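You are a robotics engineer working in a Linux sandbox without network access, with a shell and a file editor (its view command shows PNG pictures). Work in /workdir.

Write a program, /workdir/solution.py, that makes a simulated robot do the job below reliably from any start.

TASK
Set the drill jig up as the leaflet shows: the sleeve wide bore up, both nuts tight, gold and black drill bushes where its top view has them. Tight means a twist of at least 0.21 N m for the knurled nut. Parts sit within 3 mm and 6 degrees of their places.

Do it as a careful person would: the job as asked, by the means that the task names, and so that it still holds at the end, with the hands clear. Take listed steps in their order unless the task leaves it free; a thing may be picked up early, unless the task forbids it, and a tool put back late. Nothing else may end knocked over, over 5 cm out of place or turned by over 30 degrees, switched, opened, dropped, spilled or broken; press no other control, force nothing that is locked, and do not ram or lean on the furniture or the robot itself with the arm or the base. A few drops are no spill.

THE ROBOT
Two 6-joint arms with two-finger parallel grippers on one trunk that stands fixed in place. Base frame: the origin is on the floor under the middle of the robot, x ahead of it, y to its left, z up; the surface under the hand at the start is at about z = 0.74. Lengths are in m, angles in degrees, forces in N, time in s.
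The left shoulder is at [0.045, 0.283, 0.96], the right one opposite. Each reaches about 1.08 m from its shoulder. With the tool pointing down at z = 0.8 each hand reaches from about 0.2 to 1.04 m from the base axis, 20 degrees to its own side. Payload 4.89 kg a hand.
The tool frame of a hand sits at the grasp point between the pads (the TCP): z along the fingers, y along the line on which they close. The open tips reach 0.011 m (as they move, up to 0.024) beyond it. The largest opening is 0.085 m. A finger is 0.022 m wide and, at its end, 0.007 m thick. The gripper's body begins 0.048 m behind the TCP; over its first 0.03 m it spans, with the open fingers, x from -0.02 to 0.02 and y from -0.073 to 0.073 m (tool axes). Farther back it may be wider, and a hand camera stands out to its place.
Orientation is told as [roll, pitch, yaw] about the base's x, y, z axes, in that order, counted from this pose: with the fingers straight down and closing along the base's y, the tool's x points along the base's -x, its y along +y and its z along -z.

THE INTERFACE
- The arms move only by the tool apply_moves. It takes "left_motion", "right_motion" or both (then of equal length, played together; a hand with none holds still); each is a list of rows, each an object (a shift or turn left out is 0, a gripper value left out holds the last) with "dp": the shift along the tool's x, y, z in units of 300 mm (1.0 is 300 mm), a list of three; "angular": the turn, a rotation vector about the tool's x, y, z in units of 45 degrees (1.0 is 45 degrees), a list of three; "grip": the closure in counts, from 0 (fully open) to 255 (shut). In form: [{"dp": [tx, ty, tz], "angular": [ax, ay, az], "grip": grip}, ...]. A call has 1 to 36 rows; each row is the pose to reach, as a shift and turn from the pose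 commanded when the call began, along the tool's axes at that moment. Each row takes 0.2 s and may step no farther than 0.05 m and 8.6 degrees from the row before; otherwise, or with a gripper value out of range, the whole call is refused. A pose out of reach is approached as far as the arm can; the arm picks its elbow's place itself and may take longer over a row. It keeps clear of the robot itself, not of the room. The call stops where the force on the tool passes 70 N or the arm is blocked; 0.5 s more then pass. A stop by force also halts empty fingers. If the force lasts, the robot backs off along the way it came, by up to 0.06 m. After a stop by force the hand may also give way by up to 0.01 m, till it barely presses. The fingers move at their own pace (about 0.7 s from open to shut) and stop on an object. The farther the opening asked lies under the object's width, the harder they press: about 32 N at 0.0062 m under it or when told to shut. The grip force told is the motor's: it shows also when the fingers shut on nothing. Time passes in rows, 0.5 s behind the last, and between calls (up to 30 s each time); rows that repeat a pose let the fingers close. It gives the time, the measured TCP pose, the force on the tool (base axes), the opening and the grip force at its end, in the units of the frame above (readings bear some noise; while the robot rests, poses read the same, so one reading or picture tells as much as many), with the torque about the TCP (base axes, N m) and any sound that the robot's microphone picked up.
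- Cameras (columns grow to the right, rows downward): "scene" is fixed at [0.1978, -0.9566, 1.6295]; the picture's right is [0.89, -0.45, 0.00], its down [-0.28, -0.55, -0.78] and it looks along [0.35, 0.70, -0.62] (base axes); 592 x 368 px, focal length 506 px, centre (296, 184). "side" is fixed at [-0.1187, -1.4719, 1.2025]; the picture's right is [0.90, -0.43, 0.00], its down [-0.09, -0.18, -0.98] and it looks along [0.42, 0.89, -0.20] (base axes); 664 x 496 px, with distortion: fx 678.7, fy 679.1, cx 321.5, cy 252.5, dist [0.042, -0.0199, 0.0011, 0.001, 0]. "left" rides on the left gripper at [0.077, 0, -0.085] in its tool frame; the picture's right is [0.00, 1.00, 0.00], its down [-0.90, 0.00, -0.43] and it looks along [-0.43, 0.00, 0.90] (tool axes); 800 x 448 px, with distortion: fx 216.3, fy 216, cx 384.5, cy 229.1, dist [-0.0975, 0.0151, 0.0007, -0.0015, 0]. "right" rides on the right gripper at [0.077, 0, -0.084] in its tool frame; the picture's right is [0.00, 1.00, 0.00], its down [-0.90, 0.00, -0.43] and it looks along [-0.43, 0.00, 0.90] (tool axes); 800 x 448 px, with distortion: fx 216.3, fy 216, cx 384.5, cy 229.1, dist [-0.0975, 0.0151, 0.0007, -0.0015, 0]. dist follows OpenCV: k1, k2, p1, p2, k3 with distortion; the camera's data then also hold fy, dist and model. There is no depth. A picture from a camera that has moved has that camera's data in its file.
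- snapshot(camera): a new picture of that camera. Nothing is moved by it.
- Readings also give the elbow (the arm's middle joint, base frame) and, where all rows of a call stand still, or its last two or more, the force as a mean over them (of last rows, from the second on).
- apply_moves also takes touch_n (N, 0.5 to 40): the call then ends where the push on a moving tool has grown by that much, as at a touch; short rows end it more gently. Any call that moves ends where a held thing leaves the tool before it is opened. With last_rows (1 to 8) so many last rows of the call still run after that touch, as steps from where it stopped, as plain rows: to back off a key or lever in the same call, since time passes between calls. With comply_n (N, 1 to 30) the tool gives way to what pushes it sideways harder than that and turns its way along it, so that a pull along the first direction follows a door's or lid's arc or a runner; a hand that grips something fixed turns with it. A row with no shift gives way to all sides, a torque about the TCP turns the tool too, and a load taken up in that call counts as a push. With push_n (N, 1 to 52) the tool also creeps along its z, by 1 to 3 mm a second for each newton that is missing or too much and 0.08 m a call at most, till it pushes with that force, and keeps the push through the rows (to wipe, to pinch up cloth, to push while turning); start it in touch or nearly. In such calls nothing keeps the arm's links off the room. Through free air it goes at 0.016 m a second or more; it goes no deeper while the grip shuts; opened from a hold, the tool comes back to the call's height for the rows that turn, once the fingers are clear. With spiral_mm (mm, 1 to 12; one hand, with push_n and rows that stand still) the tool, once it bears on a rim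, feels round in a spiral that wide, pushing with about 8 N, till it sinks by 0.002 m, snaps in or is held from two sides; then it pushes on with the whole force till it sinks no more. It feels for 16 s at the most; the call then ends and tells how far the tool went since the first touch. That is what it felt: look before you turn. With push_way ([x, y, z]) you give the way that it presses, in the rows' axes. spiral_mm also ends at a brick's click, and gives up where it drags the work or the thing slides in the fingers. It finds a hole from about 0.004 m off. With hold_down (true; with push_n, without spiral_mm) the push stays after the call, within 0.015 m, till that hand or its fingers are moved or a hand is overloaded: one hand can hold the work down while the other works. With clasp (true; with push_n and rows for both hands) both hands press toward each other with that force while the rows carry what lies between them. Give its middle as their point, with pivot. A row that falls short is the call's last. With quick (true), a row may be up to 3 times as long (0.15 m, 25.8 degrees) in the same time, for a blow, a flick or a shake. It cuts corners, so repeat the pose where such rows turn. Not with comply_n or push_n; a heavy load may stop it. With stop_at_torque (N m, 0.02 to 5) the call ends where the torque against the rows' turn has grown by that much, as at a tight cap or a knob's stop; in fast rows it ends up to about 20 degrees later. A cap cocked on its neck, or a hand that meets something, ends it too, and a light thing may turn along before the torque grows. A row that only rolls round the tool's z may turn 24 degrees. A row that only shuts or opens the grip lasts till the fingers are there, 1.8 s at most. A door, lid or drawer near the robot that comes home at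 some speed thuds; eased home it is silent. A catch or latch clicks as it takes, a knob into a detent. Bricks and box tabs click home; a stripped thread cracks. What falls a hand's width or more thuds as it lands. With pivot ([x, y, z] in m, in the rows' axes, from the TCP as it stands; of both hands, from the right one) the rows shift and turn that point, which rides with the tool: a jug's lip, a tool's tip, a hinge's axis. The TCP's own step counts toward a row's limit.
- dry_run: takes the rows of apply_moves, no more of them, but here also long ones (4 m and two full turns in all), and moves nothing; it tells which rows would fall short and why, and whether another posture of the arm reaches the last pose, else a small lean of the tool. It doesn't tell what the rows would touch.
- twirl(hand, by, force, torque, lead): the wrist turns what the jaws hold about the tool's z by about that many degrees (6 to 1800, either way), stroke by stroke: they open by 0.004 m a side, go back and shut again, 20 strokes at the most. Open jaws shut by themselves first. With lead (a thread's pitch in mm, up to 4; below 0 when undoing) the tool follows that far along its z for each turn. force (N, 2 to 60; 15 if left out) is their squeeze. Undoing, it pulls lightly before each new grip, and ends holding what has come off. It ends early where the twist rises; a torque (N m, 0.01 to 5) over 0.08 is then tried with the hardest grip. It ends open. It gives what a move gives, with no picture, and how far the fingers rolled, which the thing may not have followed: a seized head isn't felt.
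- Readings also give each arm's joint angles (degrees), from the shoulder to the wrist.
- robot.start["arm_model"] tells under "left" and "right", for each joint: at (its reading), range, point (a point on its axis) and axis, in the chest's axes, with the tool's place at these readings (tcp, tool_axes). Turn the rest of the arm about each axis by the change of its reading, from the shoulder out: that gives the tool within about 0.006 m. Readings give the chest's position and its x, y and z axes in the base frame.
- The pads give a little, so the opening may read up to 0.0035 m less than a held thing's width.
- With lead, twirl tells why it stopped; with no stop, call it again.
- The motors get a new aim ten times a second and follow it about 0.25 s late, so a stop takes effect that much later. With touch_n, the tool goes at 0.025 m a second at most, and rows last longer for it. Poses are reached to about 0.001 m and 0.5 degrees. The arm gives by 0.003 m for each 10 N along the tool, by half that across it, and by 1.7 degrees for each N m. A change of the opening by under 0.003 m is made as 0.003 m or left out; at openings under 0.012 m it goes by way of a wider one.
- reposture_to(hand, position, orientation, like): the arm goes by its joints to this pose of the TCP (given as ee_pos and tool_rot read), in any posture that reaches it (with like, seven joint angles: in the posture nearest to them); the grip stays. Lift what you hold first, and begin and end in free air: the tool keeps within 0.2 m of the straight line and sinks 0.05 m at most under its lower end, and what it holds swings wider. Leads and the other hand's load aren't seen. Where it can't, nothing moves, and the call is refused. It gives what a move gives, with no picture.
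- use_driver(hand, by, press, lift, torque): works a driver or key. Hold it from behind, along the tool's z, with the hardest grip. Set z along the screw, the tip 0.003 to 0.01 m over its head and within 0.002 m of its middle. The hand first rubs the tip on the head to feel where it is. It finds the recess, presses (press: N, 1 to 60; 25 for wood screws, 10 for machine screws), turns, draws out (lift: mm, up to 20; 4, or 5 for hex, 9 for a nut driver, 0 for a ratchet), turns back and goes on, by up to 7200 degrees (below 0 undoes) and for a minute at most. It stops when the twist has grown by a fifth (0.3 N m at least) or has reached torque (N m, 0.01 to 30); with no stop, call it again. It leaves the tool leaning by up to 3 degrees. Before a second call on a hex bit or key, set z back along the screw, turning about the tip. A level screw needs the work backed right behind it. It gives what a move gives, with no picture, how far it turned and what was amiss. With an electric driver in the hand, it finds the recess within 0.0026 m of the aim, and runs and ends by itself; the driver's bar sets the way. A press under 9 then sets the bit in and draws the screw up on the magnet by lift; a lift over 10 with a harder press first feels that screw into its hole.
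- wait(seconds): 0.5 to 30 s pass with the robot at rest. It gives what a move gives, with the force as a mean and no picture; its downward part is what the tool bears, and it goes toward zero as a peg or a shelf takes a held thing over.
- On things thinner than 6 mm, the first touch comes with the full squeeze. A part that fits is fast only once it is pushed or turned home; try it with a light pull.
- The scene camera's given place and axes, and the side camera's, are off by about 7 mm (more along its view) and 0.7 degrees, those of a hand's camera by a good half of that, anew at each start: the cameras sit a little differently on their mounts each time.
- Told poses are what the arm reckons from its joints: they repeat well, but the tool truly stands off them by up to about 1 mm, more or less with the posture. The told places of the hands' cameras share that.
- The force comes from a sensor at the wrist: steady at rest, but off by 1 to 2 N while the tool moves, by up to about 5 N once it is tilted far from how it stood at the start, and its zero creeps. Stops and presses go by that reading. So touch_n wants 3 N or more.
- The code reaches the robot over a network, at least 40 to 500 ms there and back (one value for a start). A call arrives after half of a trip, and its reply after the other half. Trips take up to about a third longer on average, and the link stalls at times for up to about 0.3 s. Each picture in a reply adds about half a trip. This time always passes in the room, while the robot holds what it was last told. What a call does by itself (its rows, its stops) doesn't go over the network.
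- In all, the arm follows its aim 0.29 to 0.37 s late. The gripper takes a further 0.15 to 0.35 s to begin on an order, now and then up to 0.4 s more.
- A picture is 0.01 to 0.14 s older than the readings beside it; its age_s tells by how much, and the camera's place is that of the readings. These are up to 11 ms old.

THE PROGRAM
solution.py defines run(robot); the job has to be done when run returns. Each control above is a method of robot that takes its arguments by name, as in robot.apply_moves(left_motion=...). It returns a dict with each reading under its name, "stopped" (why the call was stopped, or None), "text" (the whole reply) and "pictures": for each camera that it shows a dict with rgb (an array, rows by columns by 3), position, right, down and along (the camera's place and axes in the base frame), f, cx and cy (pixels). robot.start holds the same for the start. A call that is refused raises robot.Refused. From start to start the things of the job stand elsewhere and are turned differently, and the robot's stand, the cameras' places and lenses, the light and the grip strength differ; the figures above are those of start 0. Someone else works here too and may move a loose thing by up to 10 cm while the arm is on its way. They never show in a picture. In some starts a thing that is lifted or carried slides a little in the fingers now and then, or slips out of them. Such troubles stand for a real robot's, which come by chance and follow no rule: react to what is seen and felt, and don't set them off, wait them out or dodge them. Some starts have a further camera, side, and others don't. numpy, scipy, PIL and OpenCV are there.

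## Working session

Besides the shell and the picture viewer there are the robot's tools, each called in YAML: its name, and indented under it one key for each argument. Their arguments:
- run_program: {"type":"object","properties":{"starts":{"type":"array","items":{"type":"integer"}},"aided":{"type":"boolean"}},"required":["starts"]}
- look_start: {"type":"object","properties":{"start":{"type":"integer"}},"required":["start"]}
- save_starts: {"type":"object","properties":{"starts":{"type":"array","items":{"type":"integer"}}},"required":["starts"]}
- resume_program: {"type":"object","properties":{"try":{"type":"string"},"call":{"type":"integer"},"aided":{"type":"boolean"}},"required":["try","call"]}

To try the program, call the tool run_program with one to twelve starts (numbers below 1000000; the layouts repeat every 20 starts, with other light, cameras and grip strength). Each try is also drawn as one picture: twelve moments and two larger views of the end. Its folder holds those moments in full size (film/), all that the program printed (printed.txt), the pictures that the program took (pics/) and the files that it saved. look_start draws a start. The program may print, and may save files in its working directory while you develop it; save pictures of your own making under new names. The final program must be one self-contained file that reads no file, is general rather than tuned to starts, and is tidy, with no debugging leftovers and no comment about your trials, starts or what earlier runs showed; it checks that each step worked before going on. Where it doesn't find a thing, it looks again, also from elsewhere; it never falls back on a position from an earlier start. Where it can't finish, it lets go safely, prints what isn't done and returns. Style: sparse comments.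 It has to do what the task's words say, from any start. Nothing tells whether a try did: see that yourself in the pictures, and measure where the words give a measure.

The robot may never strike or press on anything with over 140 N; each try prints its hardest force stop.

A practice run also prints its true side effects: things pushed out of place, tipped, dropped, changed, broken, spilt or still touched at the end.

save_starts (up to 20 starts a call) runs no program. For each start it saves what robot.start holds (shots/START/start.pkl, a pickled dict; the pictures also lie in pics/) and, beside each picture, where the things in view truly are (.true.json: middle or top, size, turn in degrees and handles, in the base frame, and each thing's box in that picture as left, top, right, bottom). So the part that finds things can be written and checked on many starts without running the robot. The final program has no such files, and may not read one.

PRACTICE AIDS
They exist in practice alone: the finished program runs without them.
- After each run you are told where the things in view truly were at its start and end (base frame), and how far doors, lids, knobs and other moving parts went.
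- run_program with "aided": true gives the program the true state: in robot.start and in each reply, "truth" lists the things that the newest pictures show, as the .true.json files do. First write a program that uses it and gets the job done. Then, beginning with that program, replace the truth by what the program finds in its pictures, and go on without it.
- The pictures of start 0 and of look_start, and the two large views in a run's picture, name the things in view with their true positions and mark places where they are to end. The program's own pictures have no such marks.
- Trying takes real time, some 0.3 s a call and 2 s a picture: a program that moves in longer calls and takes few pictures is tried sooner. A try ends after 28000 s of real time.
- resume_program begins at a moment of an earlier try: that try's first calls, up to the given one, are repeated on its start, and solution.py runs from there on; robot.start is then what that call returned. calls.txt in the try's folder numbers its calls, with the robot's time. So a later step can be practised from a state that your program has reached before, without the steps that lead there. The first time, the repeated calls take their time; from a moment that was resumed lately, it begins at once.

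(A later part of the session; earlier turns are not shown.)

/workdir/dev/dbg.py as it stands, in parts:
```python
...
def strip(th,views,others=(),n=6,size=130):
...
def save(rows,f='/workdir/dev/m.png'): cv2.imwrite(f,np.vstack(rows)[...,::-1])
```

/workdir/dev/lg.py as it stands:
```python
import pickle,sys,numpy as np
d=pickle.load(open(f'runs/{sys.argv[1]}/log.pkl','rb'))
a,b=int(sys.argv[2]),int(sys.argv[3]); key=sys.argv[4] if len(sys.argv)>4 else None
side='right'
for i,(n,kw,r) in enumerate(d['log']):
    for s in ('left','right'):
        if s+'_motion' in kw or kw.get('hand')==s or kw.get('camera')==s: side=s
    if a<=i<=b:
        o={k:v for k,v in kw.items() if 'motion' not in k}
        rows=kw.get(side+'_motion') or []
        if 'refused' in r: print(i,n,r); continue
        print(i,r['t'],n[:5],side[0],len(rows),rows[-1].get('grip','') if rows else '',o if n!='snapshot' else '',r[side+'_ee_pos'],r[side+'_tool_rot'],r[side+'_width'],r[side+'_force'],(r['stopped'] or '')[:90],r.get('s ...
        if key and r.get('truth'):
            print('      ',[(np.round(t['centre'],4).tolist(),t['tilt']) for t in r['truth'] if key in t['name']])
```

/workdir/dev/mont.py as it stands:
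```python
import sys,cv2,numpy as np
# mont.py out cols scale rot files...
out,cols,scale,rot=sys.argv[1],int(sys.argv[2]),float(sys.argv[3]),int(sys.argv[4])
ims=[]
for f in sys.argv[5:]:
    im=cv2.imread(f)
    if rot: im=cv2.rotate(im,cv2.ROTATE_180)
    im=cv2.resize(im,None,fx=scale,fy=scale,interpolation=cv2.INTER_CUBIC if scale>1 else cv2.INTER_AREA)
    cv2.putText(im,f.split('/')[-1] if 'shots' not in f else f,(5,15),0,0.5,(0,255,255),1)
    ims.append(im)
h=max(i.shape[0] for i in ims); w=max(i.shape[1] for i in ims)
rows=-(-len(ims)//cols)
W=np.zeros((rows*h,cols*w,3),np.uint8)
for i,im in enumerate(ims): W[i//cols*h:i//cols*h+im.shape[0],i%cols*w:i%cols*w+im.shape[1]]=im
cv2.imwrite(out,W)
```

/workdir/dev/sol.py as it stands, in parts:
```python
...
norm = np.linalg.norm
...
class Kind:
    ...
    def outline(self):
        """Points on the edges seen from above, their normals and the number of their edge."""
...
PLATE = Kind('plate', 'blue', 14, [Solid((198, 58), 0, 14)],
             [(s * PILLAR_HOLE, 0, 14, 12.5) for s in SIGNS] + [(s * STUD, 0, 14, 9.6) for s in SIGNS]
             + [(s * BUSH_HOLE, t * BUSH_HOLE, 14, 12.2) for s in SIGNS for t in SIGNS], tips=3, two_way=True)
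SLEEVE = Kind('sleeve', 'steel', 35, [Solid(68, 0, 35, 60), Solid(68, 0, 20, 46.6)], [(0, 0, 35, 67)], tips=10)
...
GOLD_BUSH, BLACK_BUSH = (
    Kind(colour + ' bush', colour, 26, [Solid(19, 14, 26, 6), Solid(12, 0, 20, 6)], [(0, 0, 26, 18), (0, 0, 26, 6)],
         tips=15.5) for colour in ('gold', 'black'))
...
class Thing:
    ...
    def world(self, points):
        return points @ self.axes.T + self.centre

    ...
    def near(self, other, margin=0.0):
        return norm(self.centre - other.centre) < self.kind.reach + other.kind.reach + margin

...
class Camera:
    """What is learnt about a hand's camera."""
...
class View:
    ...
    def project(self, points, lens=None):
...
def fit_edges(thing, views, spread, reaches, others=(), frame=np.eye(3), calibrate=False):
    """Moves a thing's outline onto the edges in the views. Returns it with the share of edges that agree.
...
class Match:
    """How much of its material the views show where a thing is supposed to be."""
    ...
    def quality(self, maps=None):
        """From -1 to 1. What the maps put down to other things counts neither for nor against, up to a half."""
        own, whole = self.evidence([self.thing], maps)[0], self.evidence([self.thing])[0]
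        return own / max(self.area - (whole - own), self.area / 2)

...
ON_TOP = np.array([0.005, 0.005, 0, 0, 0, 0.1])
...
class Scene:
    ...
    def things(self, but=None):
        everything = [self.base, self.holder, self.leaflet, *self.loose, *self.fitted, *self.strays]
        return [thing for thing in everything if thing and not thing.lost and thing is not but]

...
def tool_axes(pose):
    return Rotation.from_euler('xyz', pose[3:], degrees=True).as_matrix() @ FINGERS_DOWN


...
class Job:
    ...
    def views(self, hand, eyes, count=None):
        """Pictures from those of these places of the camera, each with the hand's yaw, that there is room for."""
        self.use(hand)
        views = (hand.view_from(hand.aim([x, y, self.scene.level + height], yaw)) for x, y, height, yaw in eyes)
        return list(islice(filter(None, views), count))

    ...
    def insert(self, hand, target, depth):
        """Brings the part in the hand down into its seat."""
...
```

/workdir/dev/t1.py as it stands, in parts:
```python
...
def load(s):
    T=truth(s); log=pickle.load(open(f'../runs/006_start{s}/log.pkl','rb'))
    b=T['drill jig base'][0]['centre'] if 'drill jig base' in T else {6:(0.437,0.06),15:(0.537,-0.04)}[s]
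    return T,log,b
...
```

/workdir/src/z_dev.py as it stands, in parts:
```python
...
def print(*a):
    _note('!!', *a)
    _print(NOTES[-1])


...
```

```bash
cd /workdir; cat runs/007_start0/notes.txt | cut -c1-200 | sed -n 22,125p | grep -v "^#[0-9]* [0-9]*s update 2 [0-9.]*s $"
```

```text
#125 268s PLAN spacer q0.81 err[0.4, -0.6, 0.2] tilt0/0 left [0.0, 0.0, 60.0] [0.0, 0.0, 90.0] seat
#127 272s  sighted spacer [-0.7, -0.6, 0.0] err[-0.4, -1.2, 0.2] tilt0/0
#134 285s  hold err[-0.9, -1.2, -0.2] tilt0/0 [0.0, 0.0, 0.0]
#136 295s  insert down[0.0, -0.3, -0.0]
#139 299s  sighted spacer [0.4, -0.5, 0.0] err[0.2, -0.7, 0.1] tilt0/0
#143 306s PLAN spacer q0.88 err[-0.3, -0.0, 0.2] tilt0/0 left [0.0, 0.0, 60.0] [0.0, 0.0, 90.0] seat
#146 311s  sighted spacer [-0.7, -0.7, 0.0] err[-1.0, -0.7, 0.2] tilt0/0
#153 324s  hold err[-0.5, -0.5, -0.2] tilt0/0 [0.0, 0.0, 0.0]
#156 335s  insert down[0.4, -0.7, 0.3]
#159 340s  sighted spacer [0.6, -0.7, 0.0] err[0.5, -0.9, 0.1] tilt0/0
#163 347s PLAN plate q0.00 err[0.1, -0.3, -0.3] tilt0/0 left [0.0, 0.0, 6.5] [0.0, 0.0, 90.0] seat
#165 349s  sighted plate [-0.1, 0.3, 0.0] err[-0.0, -0.0, -0.3] tilt0/0
#174 367s  hold err[-0.1, -70.4, 25.8] tilt1/20 [0.0, 0.0, 0.0]
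#180 409s  insert touch[0.1, -0.4, 8.6] spiral[7.6, 6.1, 8.7] spiral[12.2, 3.7, 8.1]
#180 409s !! Trying again: the plate did not go in.
#193 435s update 2 0.4s plate [0.725, 0.259, 0.747] t0 q0.00
#197 442s PLAN plate q0.00 err[-0.3, -0.7, -0.3] tilt0/0 left [0.0, 0.0, -0.2] [0.0, 0.0, -90.0] seat
#199 444s  sighted plate [-0.1, 0.1, 0.0] err[-0.4, -0.7, -0.3] tilt0/0
#206 459s  hold err[-0.1, -0.3, 0.2] tilt0/0 [0.0, 0.0, 0.0]
#208 466s  insert down[-0.1, 0.1, 0.6]
#211 470s  sighted plate [0.7, 0.6, 0.0] err[0.6, 0.4, -0.4] tilt0/0
#217 484s PLAN washer q0.99 err[-0.5, -0.7, -0.3] tilt0/0 right [0.0, 0.0, 0.0] [0.0, 0.0, 75.0] seat
#219 486s  sighted washer [-0.1, 0.3, 0.0] err[-0.5, -0.3, -0.3] tilt0/0
#227 501s  hold err[-0.3, -1.1, -0.4] tilt1/1 [0.0, 0.0, 0.0]
#231 510s  insert touch[-0.5, -0.3, 1.2]
#234 514s  sighted washer [-0.6, 0.3, 0.0] err[0.2, -0.0, -0.1] tilt0/0
#238 521s PLAN washer q0.99 err[-0.9, -0.2, -0.3] tilt0/0 right [0.0, 0.0, 0.0] [0.0, 0.0, 75.0] seat
#241 525s  sighted washer [-0.2, -0.1, 0.0] err[-1.0, -0.3, -0.3] tilt0/0
#249 541s  hold err[0.5, -0.9, -0.2] tilt0/0 [0.0, 0.0, 0.0]
#251 547s  insert down[0.3, -0.1, 1.6]
#254 551s  sighted washer [-0.1, 0.1, 0.0] err[-0.3, -0.2, -0.1] tilt0/0
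#258 558s PLAN nut q0.98 err[-0.2, -0.6, -0.8] tilt0/0 right [0.0, 0.0, 0.0] [0.0, 0.0, -0.0] seat
#260 561s  sighted nut [-0.1, 0.0, 0.0] err[-0.3, -0.6, -0.8] tilt0/0
#269 576s  hold err[0.1, -0.4, -0.4] tilt0/0 [0.0, 0.0, 0.0]
#271 581s  insert touch[-0.2, 0.2, -0.2]
#279 761s feel right 0.1
#279 761s  twirl (1030.0, 0.852, '') (900.0, 0.8501, '') (267.0, 0.8492, 'the twist at the wrist rose to the torqu')
#283 767s PLAN nut q0.95 err[-0.5, -0.3, -0.8] tilt0/0 right [0.0, 0.0, 0.0] [0.0, 0.0, -0.0] seat
#285 769s  sighted nut [-0.1, 0.2, 0.0] err[-0.6, -0.0, -0.8] tilt0/0
#291 781s !! Trying again: the nut slipped from the fingers.
#299 793s update 2 0.3s nut [0.771, 0.005, 0.749] t0 q0.98
#299 793s PLAN nut q0.98 err[-0.3, -0.8, -0.8] tilt0/0 right [0.0, 0.0, 30.0] [0.0, 0.0, 30.0] seat
#301 796s  sighted nut [-0.6, -0.2, 0.0] err[-0.8, -0.9, -0.8] tilt0/0
#307 807s  insert
#307 807s !! Trying again: the nut slipped from the fingers.
#314 819s update 2 0.2s nut [0.771, 0.005, 0.749] t0 q0.95
#314 819s PLAN nut q0.95 err[-0.4, 0.5, -0.8] tilt0/0 right [0.0, 0.0, 30.0] [0.0, 0.0, 30.0] seat
#316 823s  sighted nut [-0.2, -0.4, 0.0] err[-0.7, 0.0, -0.8] tilt0/0
#323 835s  hold err[0.1, -1.0, 0.0] tilt0/0 [0.0, 0.0, 0.0]
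#326 842s  insert touch[-0.0, -0.1, -0.8]
#334 1018s feel right 0.2
#334 1018s  twirl (1050.0, 0.8528, '') (910.0, 0.8506, '') (203.0, 0.8497, 'the twist at the wrist rose to the torqu')
#345 1050s feel right 0.2
#345 1050s  twirl (0.0, 0.8468, 'the twist at the wrist rose to the torqu')
#349 1057s PLAN black bush q0.93 err[-0.0, -0.6, -0.3] tilt0/0 right [0.0, 0.0, -15.0] [0.0, 0.0, -60.0] seat
#351 1060s  sighted black bush [-0.9, 0.0, 0.0] err[-1.0, -0.6, -0.3] tilt0/0
#360 1075s  hold err[-0.7, 0.7, -0.5] tilt0/1 [0.0, 0.0, 0.0]
#365 1085s  insert touch[-0.1, 0.5, 13.0] spiral[0.0, 1.5, -0.0]
#368 1089s  sighted black bush [0.4, 0.5, 0.0] err[0.2, 0.2, -0.1] tilt0/0
#372 1095s PLAN gold bush q0.95 err[0.1, -0.8, -0.3] tilt0/0 right [0.0, 0.0, 60.0] [0.0, 0.0, 60.0] seat
#374 1099s  sighted gold bush [-0.5, -0.2, 0.0] err[-0.4, -1.0, -0.3] tilt0/0
#383 1114s  hold err[0.3, -0.4, 0.4] tilt0/0 [0.0, 0.0, 0.0]
#387 1123s  insert down[0.6, -0.2, 0.4]
#390 1126s  sighted gold bush [0.4, 0.4, 0.0] err[0.2, 0.1, -0.1] tilt0/0
#394 1134s PLAN gold bush q0.96 err[0.2, -0.8, -0.3] tilt0/0 right [0.0, 0.0, 45.0] [0.0, 0.0, 45.0] seat
#396 1137s  sighted gold bush [-0.8, -0.1, 0.0] err[-0.6, -0.9, -0.3] tilt0/0
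#405 1153s  hold err[-0.6, -0.7, -0.3] tilt0/1 [0.0, 0.0, 0.0]
#407 1160s  insert down[0.4, 0.2, 0.4]
#410 1163s  sighted gold bush [0.3, 0.2, 0.0] err[0.1, -0.1, -0.1] tilt0/0
#414 1170s PLAN black bush q0.95 err[-0.1, -0.4, -0.3] tilt0/0 right [0.0, 0.0, -60.0] [0.0, 0.0, -75.0] seat
#417 1175s  sighted black bush [-0.4, 0.2, 0.0] err[-0.5, -0.2, -0.3] tilt0/0
#426 1191s  hold err[0.7, -0.3, 4.7] tilt0/2 [0.0, 0.0, 0.0]
#431 1205s  insert touch[0.7, 0.7, 5.3] spiral[1.5, 1.2, 5.5]
#434 1208s  sighted black bush NO err[-1.2, -0.3, -0.1] tilt1/0
#434 1208s !! Trying again: the black bush is not in its seat.
#459 1259s update 8 2.3s black bush LOST
#477 1298s update 8 4.6s black bush LOST STRAY washer [0.941, 0.451, 0.753]
#495 1340s update 8 2.5s black bush LOST
#513 1378s update 8 2.3s black bush LOST
#513 1378s !! Trying again: a black bush is not to be found.
#533 1421s update 8 2.4s black bush LOST
#551 1461s update 8 7.1s black bush LOST
#569 1505s update 8 2.8s black bush LOST
#587 1544s update 8 2.6s black bush LOST
#605 1584s update 8 7.9s black bush LOST
#605 1584s !! Trying again: a black bush is not to be found.
#625 1633s update 8 7.5s black bush LOST
#643 1678s update 8 2.9s black bush LOST
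#661 1717s update 8 2.7s black bush LOST
#679 1758s update 8 7.5s black bush LOST
#697 1803s update 8 3.2s black bush LOST
```

```bash
cd /workdir; sed -i "s/print(i,r\['t'\]/print(i,r.get('t')/; s/    if a<=i<=b:/    if a<=i<=b and n=='snapshot':\n        print(i,'snap',side,[(np.round(t['centre'],4).tolist(),t['tilt']) for t in r.get('truth') or [] if key and key in t['name']])\n    elif a<=i<=b:/; s/        if key and r.get('truth'):/        if 0:/" dev/lg.py; python3 dev/lg.py 007_start1 285 304 bush; python3 dev/mont.py dev/m.png 2 1 0 runs/007_start1/pics/{288,290,302,304}_right.png
```

```text
285 1043.2 apply r 14 0 {} [0.8979, -0.1696, 0.8756] [-0.3, 0.0, 0.2] 0.0852 [1.3, -0.9, -0.6]   
286 snap right [([0.641, -0.379, 0.753], 0), ([0.475, -0.354, 0.753], 0), ([0.856, -0.24, 0.753], 0), ([0.664, -0.47, 0.753], 0)]
287 1046.7 apply r 8 0 {} [0.8977, -0.3102, 0.855] [-0.1, 0.0, -0.2] 0.0852 [1.8, -1.3, -0.1]   
288 snap right [([0.641, -0.379, 0.753], 0), ([0.475, -0.354, 0.753], 0), ([0.856, -0.24, 0.753], 0), ([0.664, -0.47, 0.753], 0)]
289 1050.2 apply r 4 159 {} [0.856, -0.2402, 0.8241] [0.2, 0.1, 0.1] 0.0316 [1.5, -1.4, -0.5]   
290 snap right [([0.641, -0.379, 0.753], 0), ([0.475, -0.354, 0.753], 0), ([0.856, -0.24, 0.753], 0), ([0.664, -0.47, 0.753], 0)]
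291 1052.5 apply r 2  {} [0.8547, -0.2395, 0.8148] [-0.3, -0.1, 0.1] 0.0316 [1.6, -1.1, -0.4]   
292 1054.0 apply r 2  {} [0.8548, -0.2406, 0.815] [0.2, 0.1, 0.1] 0.0316 [1.6, -1.1, -0.2]   
293 1055.6 apply r 2  {} [0.8548, -0.2406, 0.815] [0.2, 0.1, 0.1] 0.0316 [1.6, -1.1, -0.3]   
294 1059.4 apply r 13  {'touch_n': 6} [0.8552, -0.2403, 0.7792] [-0.1, 0.0, -0.3] 0.0316 [1.6, -1.0, -0.2]   
295 1061.3 apply r 1 255 {} [0.8552, -0.2403, 0.7792] [-0.1, 0.0, -0.3] 0.0 [1.8, -1.1, -0.4]   
296 1063.1 apply r 1 159 {} [0.8552, -0.2403, 0.7792] [-0.1, 0.0, -0.3] 0.032 [1.5, -1.0, -0.3]   
297 1065.1 wait r 0  {'seconds': 1} [0.8552, -0.2403, 0.7792] [-0.1, 0.0, -0.3] 0.032 [1.7, -1.2, -0.1]   
298 1068.2 apply r 6  {'touch_n': 15} [0.8551, -0.2401, 0.8296] [-0.1, 0.0, -0.3] 0.032 [1.4, -1.7, -1.3]   
299 1070.2 wait r 0  {'seconds': 1} [0.8551, -0.2401, 0.8294] [-0.1, 0.0, -0.3] 0.032 [1.5, -1.6, -1.1]   
300 1071.5 apply r 1  {} [0.8551, -0.2401, 0.8342] [-0.1, 0.0, -0.3] 0.032 [1.7, -1.3, -1.0]   
301 1074.1 apply r 7 0 {} [0.8569, -0.1581, 0.8551] [-0.2, 0.0, 29.9] 0.0852 [1.5, -1.4, -0.6]   
302 snap right [([0.641, -0.379, 0.753], 0), ([0.475, -0.354, 0.753], 0), ([0.79, -0.18, 0.75], 90), ([0.664, -0.47, 0.753], 0)]
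303 1077.6 apply r 8 0 {} [0.9284, -0.2796, 0.8549] [-0.1, 0.0, 29.8] 0.0852 [1.4, -0.7, 0.0]   
304 snap right [([0.641, -0.379, 0.753], 0), ([0.475, -0.354, 0.753], 0), ([0.79, -0.18, 0.75], 90), ([0.664, -0.47, 0.753], 0)][ WARN:0@0.008] global loadsave.cpp:275 findDecoder imread_('runs/007_start1/pics/288_right.png'): can't open/read file: check file path/integrity
Traceback (most recent call last):
  File "/workdir/dev/mont.py", line 8, in <module>
    im=cv2.resize(im,None,fx=scale,fy=scale,interpolation=cv2.INTER_CUBIC if scale>1 else cv2.INTER_AREA)
cv2.error: OpenCV(4.12.0) /io/opencv/modules/imgproc/src/resize.cpp:4208: error: (-215:Assertion failed) !ssize.empty() in function 'resize'
```

View /workdir/dev/m.png

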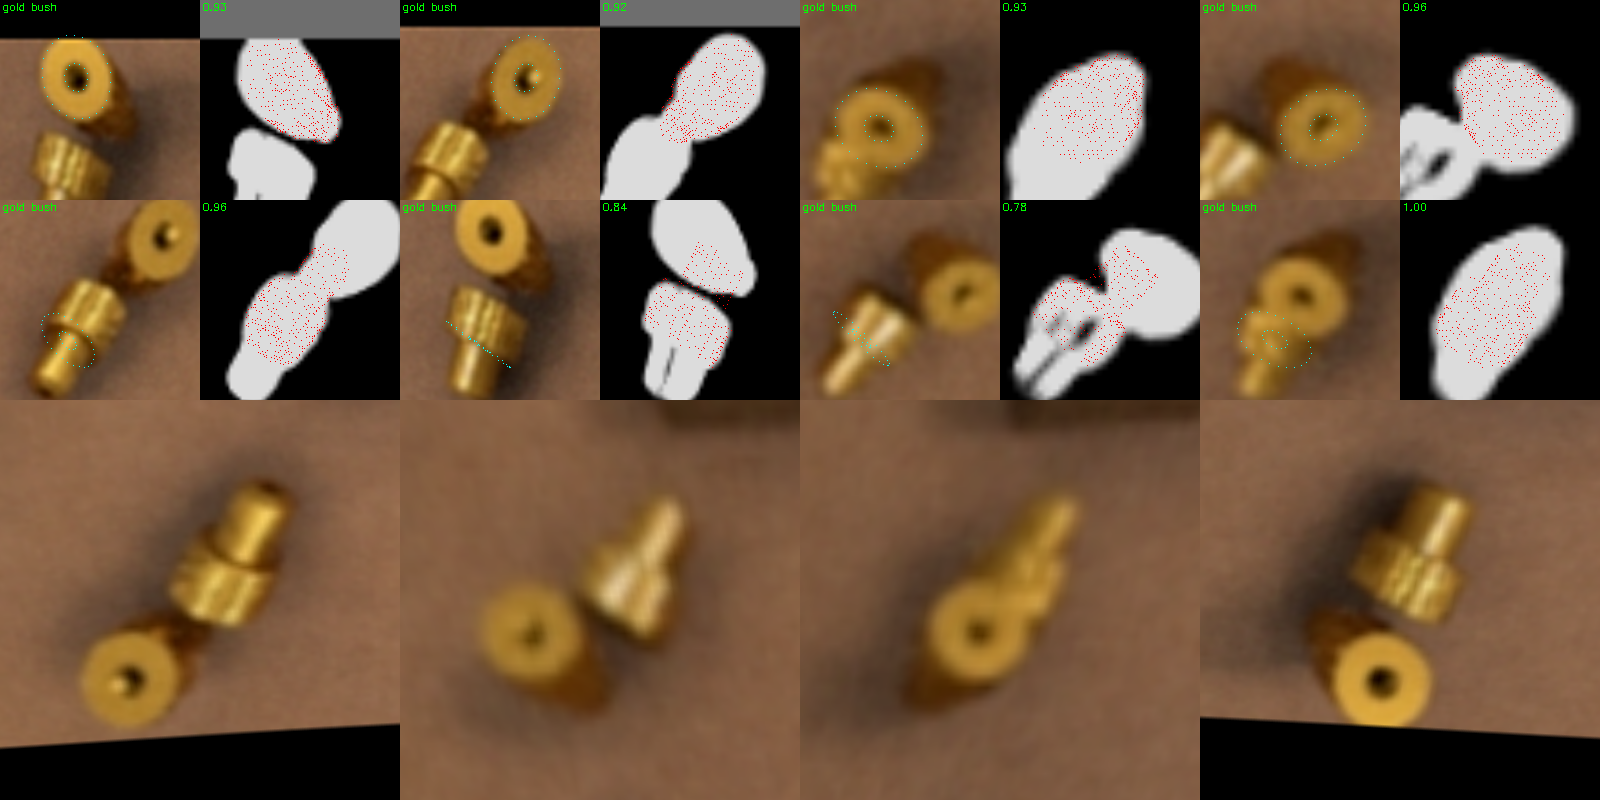

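```bash
cd /workdir; ls runs/007_start1/pics | wc -l; ls runs/007_start1/pics | tail -30; ls runs/007_start0/pics | wc -l;  ls runs/007_start0/pics | tail -4; sed -n 285,306p runs/007_start1/calls.txt
```

```text
202
413_right.json
413_right.png
415_right.json
415_right.png
417_right.json
417_right.png
424_right.json
424_right.png
431_right.json
431_right.png
433_right.json
433_right.png
435_right.json
435_right.png
437_right.json
437_right.png
447_right.json
447_right.png
454_right.json
454_right.png
456_right.json
456_right.png
458_right.json
458_right.png
460_right.json
460_right.png
468_right.json
468_right.png
476_right.json
476_right.png
1232
997_left.json
997_left.png
999_left.json
999_left.png
285 1043.2 s apply_moves
286 1043.7 s snapshot
287 1046.7 s apply_moves
288 1047.2 s snapshot
289 1050.2 s apply_moves
290 1050.6 s snapshot
291 1052.5 s apply_moves
292 1054.0 s apply_moves
293 1055.6 s apply_moves
294 1059.4 s apply_moves
295 1061.3 s apply_moves
296 1063.1 s apply_moves
297 1065.1 s wait
298 1068.2 s apply_moves
299 1070.2 s wait
300 1071.5 s apply_moves
301 1074.1 s apply_moves
302 1074.5 s snapshot
303 1077.6 s apply_moves
304 1078.1 s snapshot
305 1082.0 s apply_moves
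306 1082.5 s snapshot
```

```bash
cd /workdir; cat > dev/rp.py <<'E'
import sys; sys.path.insert(0,'/workdir/dev')
from sol import *
import sol,pickle,glob,os
KINDS={k.name:k for k in vars(sol).values() if isinstance(k,Kind)}
def th(t):
    if not t: return None
    T=Thing(KINDS[t[0]],t[1],t[2]); T.lost,T.dropped,T.quality=t[3:]; return T
def scene(d):
    S=Scene(); S.level,S.low,S.high=d['level'],d['low'],d['high']
    S.base,S.holder,S.leaflet=th(d['base']),th(d['holder']),th(d['leaflet'])
    for k in ('loose','fitted','strays'): setattr(S,k,[th(t) for t in d[k]])
    return S
class Run:
    def __init__(s,name):
        s.name=name; d=pickle.load(open(f'/workdir/runs/{name}/log.pkl','rb')); s.log,s.ev,s.views=d['log'],d['ev'],d['views']
        fs=sorted([f for f in glob.glob(f'/workdir/runs/{name}/pics/*.png') if not os.path.basename(f).startswith('000_')],key=lambda f:int(os.path.basename(f).split('_')[0]))
        ns=[i for i,e in enumerate(s.log) if e[0]=='snapshot']
        s.files=dict(zip(ns[::-1],fs[::-1]))
    def rgb(s,n): return cv2.imread(s.files[n])[...,::-1]
    def view(s,n):
        v=s.views[n]; c=Camera(); c.lens=v['lens']; c.casts=list(v['casts'])
        p=dict(s.log[n][2]['pictures'][v['side']]); p['rgb']=s.rgb(n)
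        V=View(p,c,(v['pose'][:3],tool_axes(v['pose'])),v['width'],scene(v['scene'])); V.n=n; V.width=v['width']; V.side=v['side']; return V
    def truth(s,n): return s.log[n][2].get('truth') or []
if __name__=='__main__':
    R=Run(sys.argv[1]); os.system(f'python3 /workdir/dev/mont.py /workdir/dev/m.png {sys.argv[2]} {sys.argv[3]} 0 '+' '.join(R.files[int(n)] for n in sys.argv[4:]))
E
python3 dev/rp.py 007_start1 2 1 288 290 302 304
```

```text
(no output)
```

View /workdir/dev/m.png

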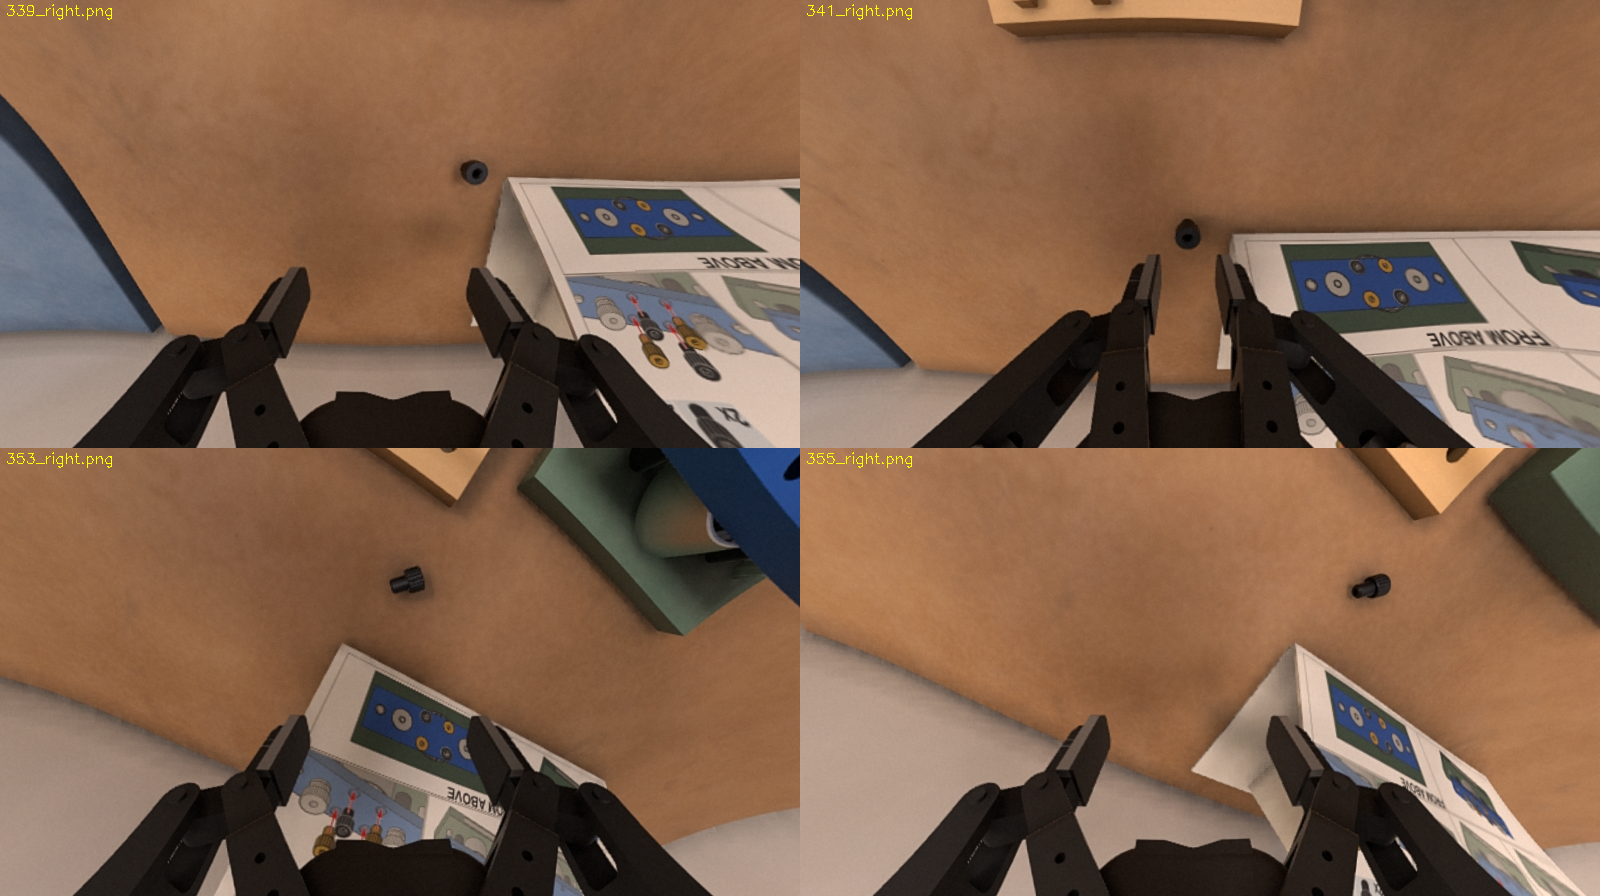

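```bash
cd /workdir; python3 dev/lg.py 007_start0 165 193 plate; python3 - <<'E'
import sys; sys.path.insert(0,'dev')
from rp import *
R=Run('007_start0')
rows=[]
for e in R.ev:
    if e[0]=='hold':
        n=e[1][0]; v=R.view(n); T=th(e[2]); im=v.rgb.astype(np.uint8).copy()
        for q in v.project(T.world(T.kind.outline[0])): 
            if 0<=q[0]<799 and 0<=q[1]<447: im[int(round(q[1])),int(round(q[0]))]=(0,255,255)
        c=im[110:410,235:535] if T.kind is not PLATE else cv2.resize(im[:,160:608],(300,300))
        c=c.copy(); cv2.putText(c,f'{n} {T.kind.name}',(3,12),0,.45,(255,255,0)); rows.append(c)
rows+= [np.zeros_like(rows[0])]*(15-len(rows))
cv2.imwrite('dev/m.png',np.vstack([np.hstack(rows[i:i+5]) for i in (0,5,10)])[...,::-1])
E
```

```text
165 snap left [([0.765, 0.269, 0.747], 0)]
166 351.0 apply l 2  {} [0.7647, 0.2682, 0.7967] [0.2, 0.1, 6.3] 0.0712 [-0.7, 0.9, -0.3]   
167 352.2 apply l 2  {} [0.7655, 0.2691, 0.7968] [0.2, 0.1, 6.3] 0.0712 [-0.3, 0.8, -0.7]   
168 353.4 apply l 2  {} [0.7654, 0.2691, 0.7981] [-0.5, 0.0, 6.8] 0.0712 [-0.1, 0.9, -0.4]   
169 356.9 apply l 13  {'touch_n': 6} [0.7644, 0.2693, 0.7614] [-0.1, -0.3, 6.3] 0.0712 [0.1, -0.1, -0.1]   
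170 359.2 apply l 1 255 {} [0.7643, 0.2691, 0.7618] [0.0, -0.3, 6.3] 0.0579 [-0.4, 0.1, -0.2]   
171 361.0 apply l 5  {'touch_n': 25} [0.7645, 0.269, 0.7821] [0.2, -0.2, 6.4] 0.0579 [-0.1, 0.6, -4.3]   
172 362.4 apply l 2  {} [0.7651, 0.2694, 0.8129] [0.2, 0.1, 6.3] 0.0579 [-0.2, 0.7, -4.5]   
173 366.6 apply l 17  {} [0.6377, -0.0401, 0.8719] [-0.8, -0.6, 90.0] 0.0579 [1.3, 4.6, 2.2]   
174 snap left [([0.638, 0.031, 0.831], 20)]
175 368.3 apply l 2  {} [0.6364, -0.0427, 0.8596] [0.3, 0.5, 89.9] 0.0579 [1.4, -0.4, 2.3]   
176 369.5 apply l 2  {} [0.6362, -0.0412, 0.8587] [-0.1, -0.1, 90.2] 0.0579 [-0.4, -0.4, 4.4]   
177 370.8 apply l 2  {} [0.6367, -0.0406, 0.8585] [0.2, 0.1, 90.1] 0.0579 [-1.7, 0.9, 4.0]   
178 375.3 apply l 24  {'touch_n': 8} [0.637, -0.0411, 0.8293] [0.2, 0.4, 89.6] 0.0579 [-0.2, -1.0, -1.8] stopped in row 19 (left hand): the force on the tool changed by as much as was asked; the   
179 392.0 apply l 3  {'push_n': 12, 'spiral_mm': 3, 'push_way': [-0.006981260297961552, -0.0034905663505110304, 0.9999695385116512]} [0.6445, -0.0346, 0.8294] [0.1, 0.5, 87.7] 0.0579 [-1.3, 1.4, 5.1]   
180 409.0 apply l 3  {'push_n': 12, 'spiral_mm': 5, 'push_way': [-0.008726535498373936, -0.0017452619091421206, 0.9999604000354536]} [0.6491, -0.037, 0.8288] [0.2, 0.5, 87.3] 0.0579 [-1.0, 1.9, 2.4]   
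181 410.7 wait l 0  {'seconds': 1} [0.6491, -0.037, 0.8287] [0.2, 0.5, 87.3] 0.0579 [-0.8, 1.7, 2.5]   
182 412.5 wait l 0  {'seconds': 1} [0.6491, -0.0371, 0.8287] [0.1, 0.5, 87.3] 0.0579 [-0.7, 1.6, 1.9]   
183 413.9 apply l 2  {} [0.6489, -0.0372, 0.8672] [0.2, 0.6, 86.8] 0.0579 [0.1, 0.5, -4.5]   
184 417.9 apply l 16  {} [0.6495, 0.2607, 0.7847] [0.9, -0.2, 0.4] 0.0579 [0.3, 0.1, -1.6]   
185 422.6 apply l 19  {'touch_n': 4} [0.6501, 0.2598, 0.7613] [-0.4, 0.1, -0.3] 0.0579 [0.0, 0.6, -1.0] stopped in row 19 (left hand): the force on the tool changed by as much as was asked; the   
186 423.6 apply l 1  {} [0.6501, 0.2599, 0.7613] [-0.4, 0.2, -0.3] 0.0579 [-0.4, 1.0, -1.2]   
187 425.0 apply l 1 60 {} [0.6497, 0.2591, 0.7614] [-0.4, 0.2, -0.3] 0.0656 [0.1, 1.0, -0.1]   
188 426.9 apply l 5  {} [0.6494, 0.2596, 0.8069] [-0.4, 0.1, -0.3] 0.0656 [0.1, 0.7, -0.3]   
189 429.7 apply l 5  {'touch_n': 15} [0.6498, 0.2601, 0.8567] [-0.4, 0.2, -0.3] 0.0656 [-0.2, 0.5, -0.4]   
190 432.0 apply l 7 0 {} [0.6524, 0.3418, 0.8547] [-0.2, -0.1, 30.0] 0.0851 [-0.2, 0.1, -0.5]   
191 snap left [([0.725, 0.26, 0.747], 0)]
192 434.8 apply l 8 0 {} [0.7219, 0.2198, 0.8545] [0.2, 0.1, 30.0] 0.0851 [-0.3, 0.4, -0.6]   
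193 snap left [([0.725, 0.26, 0.747], 0)]
```

View /workdir/dev/m.png

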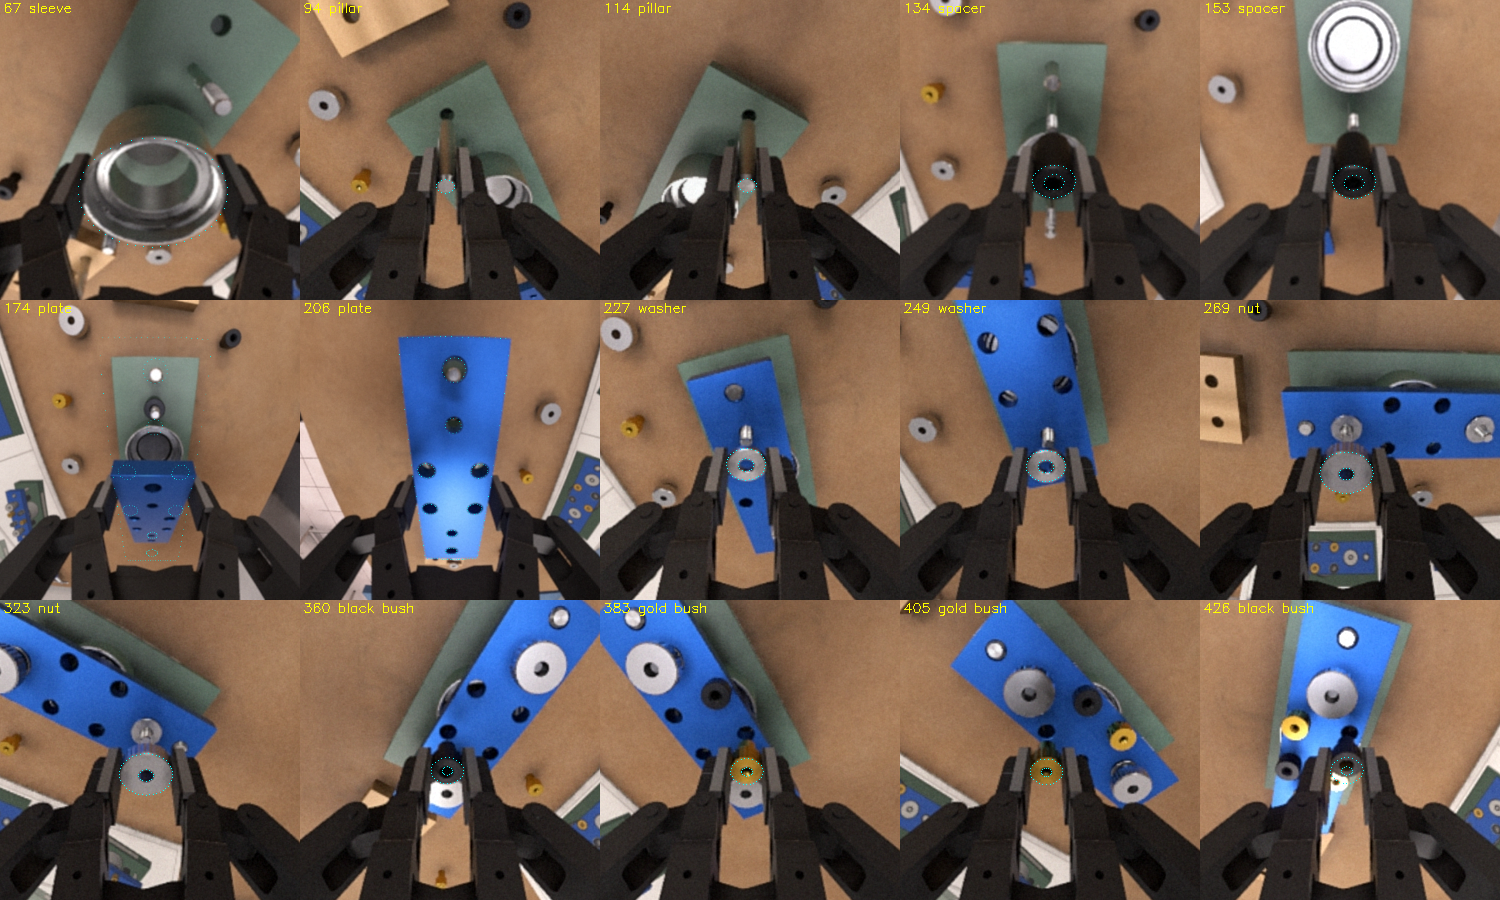

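```bash
cd /workdir; cat > dev/t2.py <<'E'
from rp import *
from dbg import strip,save
rows=[]
for name in sys.argv[1:]:
    R=Run(name)
    for e in R.ev:
        if e[0]!='sighted': continue
        T=th(e[2]); S=scene(e[4]); v=R.view(e[1])
        others=[o for o in S.things() if o.near(T,.05) and norm(o.centre-T.centre)>1e-6]
        m=Match(T,[v],others); fit,share=fit_edges(T,[v],ON_TOP,(4,2,1.5),others)
        if T.kind in (BLACK_BUSH,SLEEVE) or share<.7 or m.quality()<.6:
            print(name,e[1],T.kind.name,'seat' if T.centre[2]>.78 else 'table',f'q{m.quality():.2f} looks{m.looks:.2f} share{share:.2f}',np.round((fit.centre-T.centre)*1e3,1))
            if T.kind is BLACK_BUSH and T.centre[2]>.78 or T.kind is SLEEVE: rows.append(strip(fit,[v],others,1,200))
rows+=[rows[0]*0]*(-len(rows)%4)
save([np.hstack(rows[i:i+4]) for i in range(0,len(rows),4)])
E
cd dev; python3 t2.py 007_start0 007_start1 007_start14 007_start15
```

```text
007_start0 60 sleeve table q0.91 looks0.84 share0.73 [-0.6  1.5  0. ]
007_start0 76 sleeve seat q0.98 looks0.70 share0.71 [-0.1  1.2  0. ]
007_start0 139 spacer seat q0.88 looks0.58 share0.59 [ 0.4 -0.5  0. ]
007_start0 159 spacer seat q0.98 looks0.56 share0.67 [ 0.6 -0.7  0. ]
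007_start0 351 black bush table q0.92 looks0.84 share0.63 [-0.9  0.   0. ]
007_start0 368 black bush seat q0.73 looks0.71 share0.76 [0.4 0.5 0. ]
007_start0 390 gold bush seat q0.53 looks0.74 share0.83 [0.4 0.4 0. ]
007_start0 410 gold bush seat q0.54 looks0.73 share0.85 [0.3 0.2 0. ]
007_start0 417 black bush table q0.92 looks0.84 share0.63 [-0.4  0.2  0. ]
007_start0 434 black bush seat q-0.12 looks0.27 share0.63 [0.6 0.6 0. ]
007_start1 58 sleeve table q0.97 looks0.84 share0.81 [-0.   1.3  0. ]
007_start1 72 sleeve seat q0.99 looks0.79 share0.69 [-0.3  1.2  0. ]
007_start1 136 spacer seat q0.91 looks0.61 share0.64 [-0.2 -0.   0. ]
007_start1 158 spacer seat q0.98 looks0.56 share0.66 [0.4 0.4 0. ]
007_start1 290 black bush table q0.96 looks0.85 share0.76 [-1.2 -0.   0. ]
007_start1 311 black bush table q0.95 looks0.72 share0.73 [ 0.7 -0.3  0. ]
007_start1 328 black bush table q0.82 looks0.86 share0.59 [ 0.9 -0.1  0. ]
007_start1 345 black bush table q0.95 looks0.84 share0.61 [-0.3  0.7  0. ]
007_start1 357 black bush seat q0.50 looks0.74 share0.68 [ 0.8 -0.3  0. ]
007_start1 377 gold bush seat q0.59 looks0.76 share0.88 [ 0.  -0.4  0. ]
007_start1 399 gold bush seat q0.53 looks0.74 share0.90 [ 0.1 -0.2  0. ]
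007_start1 405 black bush table q0.94 looks0.83 share0.56 [-0.2 -0.2  0. ]
007_start1 420 black bush seat q0.52 looks0.75 share0.59 [-0.2 -0.1  0. ]
007_start14 61 sleeve table q0.96 looks0.84 share0.83 [-0.2  1.   0. ]
007_start14 77 sleeve seat q0.99 looks0.81 share0.79 [0.4 0.7 0. ]
007_start14 298 black bush table q0.93 looks0.83 share0.76 [-0.4  0.4  0. ]
007_start14 314 black bush seat q0.59 looks0.73 share0.54 [0.4 0.  0. ]
007_start14 334 gold bush seat q0.51 looks0.74 share0.88 [0.6 0.5 0. ]
007_start14 356 gold bush seat q0.47 looks0.73 share0.88 [0.1 0.6 0. ]
007_start14 362 black bush table q0.94 looks0.84 share0.73 [-0.8  0.2  0. ]
007_start14 378 black bush seat q0.52 looks0.74 share0.68 [0.2 0.3 0. ]
007_start15 60 sleeve table q0.96 looks0.84 share0.73 [-1.   0.8  0. ]
007_start15 73 sleeve seat q0.98 looks0.81 share0.67 [0. 1. 0.]
007_start15 121 spacer table q-1.00 looks0.86 share0.02 [-1.3  0.   0. ]
007_start15 173 spacer seat q0.96 looks0.57 share0.59 [-0.3 -0.9  0. ]
007_start15 235 washer seat q1.00 looks0.88 share0.69 [ 0.4 -0.   0. ]
007_start15 302 black bush table q0.91 looks0.83 share0.80 [-1.   0.3  0. ]
007_start15 318 black bush seat q0.52 looks0.74 share0.85 [0.8 0.5 0. ]
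007_start15 376 gold bush seat q0.49 looks0.73 share0.85 [0.3 0.4 0. ]
007_start15 399 gold bush seat q0.50 looks0.73 share0.85 [0.3 0.1 0. ]
007_start15 405 black bush table q0.92 looks0.84 share0.61 [-0.8  0.3  0. ]
007_start15 419 black bush seat q0.54 looks0.74 share0.73 [0.3 0.3 0. ]
```

View /workdir/dev/m.png

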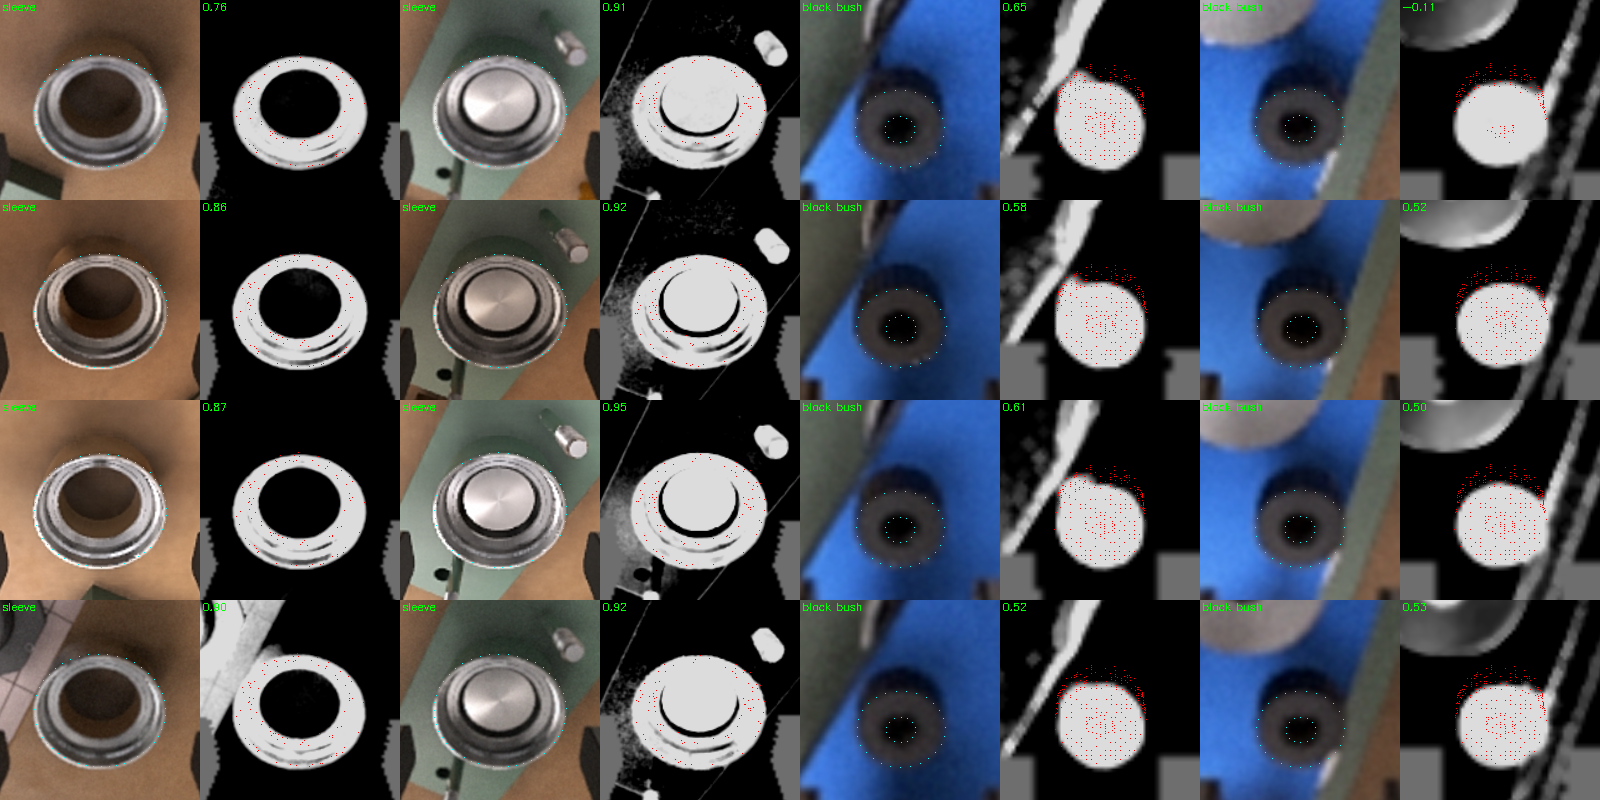

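```bash
cd /workdir/dev; python3 - <<'E'
from rp import *
for name in ('007_start0','007_start1','007_start14','007_start15'):
    R=Run(name); seen={}
    for n,e in enumerate(R.log):
        for t in e[2].get('truth') or []:
            if t['name'] not in ('drill bush','knurled nut','thick washer','spacer','guide pillar','jig plate','undrilled steel sleeve'):
                seen.setdefault(t['name'],set()).add(tuple(t['centre'])+(t.get('turn'),))
    print(name,{k:sorted(v,key=str)[:4] for k,v in seen.items()})
print([t for t in R.truth(0) if 'base' in t['name'] or 'jig' in t['name']])
print(R.log[-1][2]['truth'][:3])
E
head -c 1500 summ.txt
```

```text
007_start0 {'jig parts holder': [(0.63, -0.287, 0.754, None)], 'drill jig base': [(0.637, -0.04, 0.784, None)], 'leaflet': [(0.926, -0.02, 0.873, None)], 'g clamp': [(0.977, 0.38, 0.753, None)]}
007_start1 {'jig parts holder': [(0.677, -0.264, 0.754, None)], 'drill jig base': [(0.637, -0.04, 0.784, None)], 'leaflet': [(0.955, 0.009, 0.873, None)], 'g clamp': [(0.977, 0.38, 0.753, None)]}
007_start14 {'drill jig base': [(0.487, 0.01, 0.784, None)], 'jig parts holder': [(0.436, -0.268, 0.754, None)], 'g clamp': [(0.827, 0.43, 0.753, None)], 'leaflet': [(0.804, -0.041, 0.873, None)]}
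007_start15 {'jig parts holder': [(0.596, -0.341, 0.754, None)], 'leaflet': [(0.828, -0.064, 0.873, None)], 'drill jig base': [(0.537, -0.04, 0.784, None)], 'g clamp': [(0.877, 0.38, 0.753, None)]}
[{'name': 'jig plate', 'centre': [0.54, 0.204, 0.747], 'size': [0.198, 0.058, 0.014], 'yaw': 58.0, 'tilt': 0, 'foot_top_z': [0.74, 0.754]}, {'name': 'jig parts holder', 'centre': [0.596, -0.341, 0.754], 'size': [0.17, 0.095, 0.028], 'yaw': -86.0, 'tilt': 0, 'foot_top_z': [0.74, 0.768]}]
[{'name': 'undrilled steel sleeve', 'centre': [0.537, -0.041, 0.781], 'size': [0.068, 0.068, 0.035], 'yaw': 127.0, 'tilt': 0, 'foot_top_z': [0.764, 0.799]}, {'name': 'jig plate', 'centre': [0.537, -0.04, 0.806], 'size': [0.198, 0.058, 0.014], 'yaw': 90.0, 'tilt': 0, 'foot_top_z': [0.799, 0.813]}, {'name': 'guide pillar', 'centre': [0.537, -0.123, 0.782], 'size': [0.012, 0.012, 0.068], 'yaw': -85.0, 'tilt': 0, 'foot_top_z': [0.748, 0.816]}]
== 0 [0.5084, 0.2353, 1.0921] [0.5698, -0.2127, 1.018] [0.0, 0.0, 0.0] [0.0, 0.0, 0.0] [0.0001, 0.0, 0.9601] ['scene', 'right', 'left', 'side']
    drill bush [0.451, -0.323, 0.753] [0.019, 0.019, 0.026] -36.0 0 [0.74, 0.765]
    drill bush [0.552, -0.166, 0.753] [0.019, 0.019, 0.026] 8.0 0 [0.74, 0.765]
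    drill bush [0.759, -0.097, 0.753] [0.019, 0.019, 0.026] -36.0 0 [0.74, 0.765]
    drill bush [0.766, -0.338, 0.753] [0.019, 0.019, 0.026] 105.0 0 [0.74, 0.765]
    drill jig base [0.637, -0.04, 0.784] [0.21, 0.1, 0.089] -90.0 0 [0.74, 0.829]
    guide pillar [0.655, -0.269, 0.779] [0.012, 0.012, 0.068] -96.0 0 [0.745, 0.813]
    guide pillar [0.659, -0.23, 0.779] [0.012, 0.012, 0.068] -96.0 0 [0.745, 0.813]
    jig parts holder [0.63, -0.287, 0.754] [0.17, 0.095, 0.028] -96.0 0 [0.74, 0.768]
    jig plate [0.765, 0.269, 0.747] [0.198, 0.058, 0.014] -173.0 0 [0.74, 0.754]
    knurled nut [0.73, -0.184, 0.75] [0.03, 0.03, 0.019] 51.0 0 [0.74, 0.759]
    knurled nut [0.771, 0.004, 0.75] [0.03, 0.03, 0.019] -140.0 0 [0.74, 0.759]
    spacer [0.516, 0.262, 0.757] [0.022, 0.022, 0.035] 165.0 0 [0.74, 0.775]
    spacer [0.579, 0.179, 0.757] [0.022, 0.022, 0.035] -149.0 0 [0.74, 0.775]
    thick washer [0.647, -0.351, 0.77] [0.023, 0.023, 0.004] -96.0 0 [0.768, 0.772]
    thick washer [0.651, -0.311, 0.77] [0.023, 0.023, 0.004] -96.0 0 [0.768, 0.772]
    undrilled steel sleeve [0.671, 0.143, 0.757] [0.068, 0.068, 0.035] 25.0 0 [0.74, 0.775]
== 1 [0.5211, 0.2075, 1.0827] [0.604, -
```

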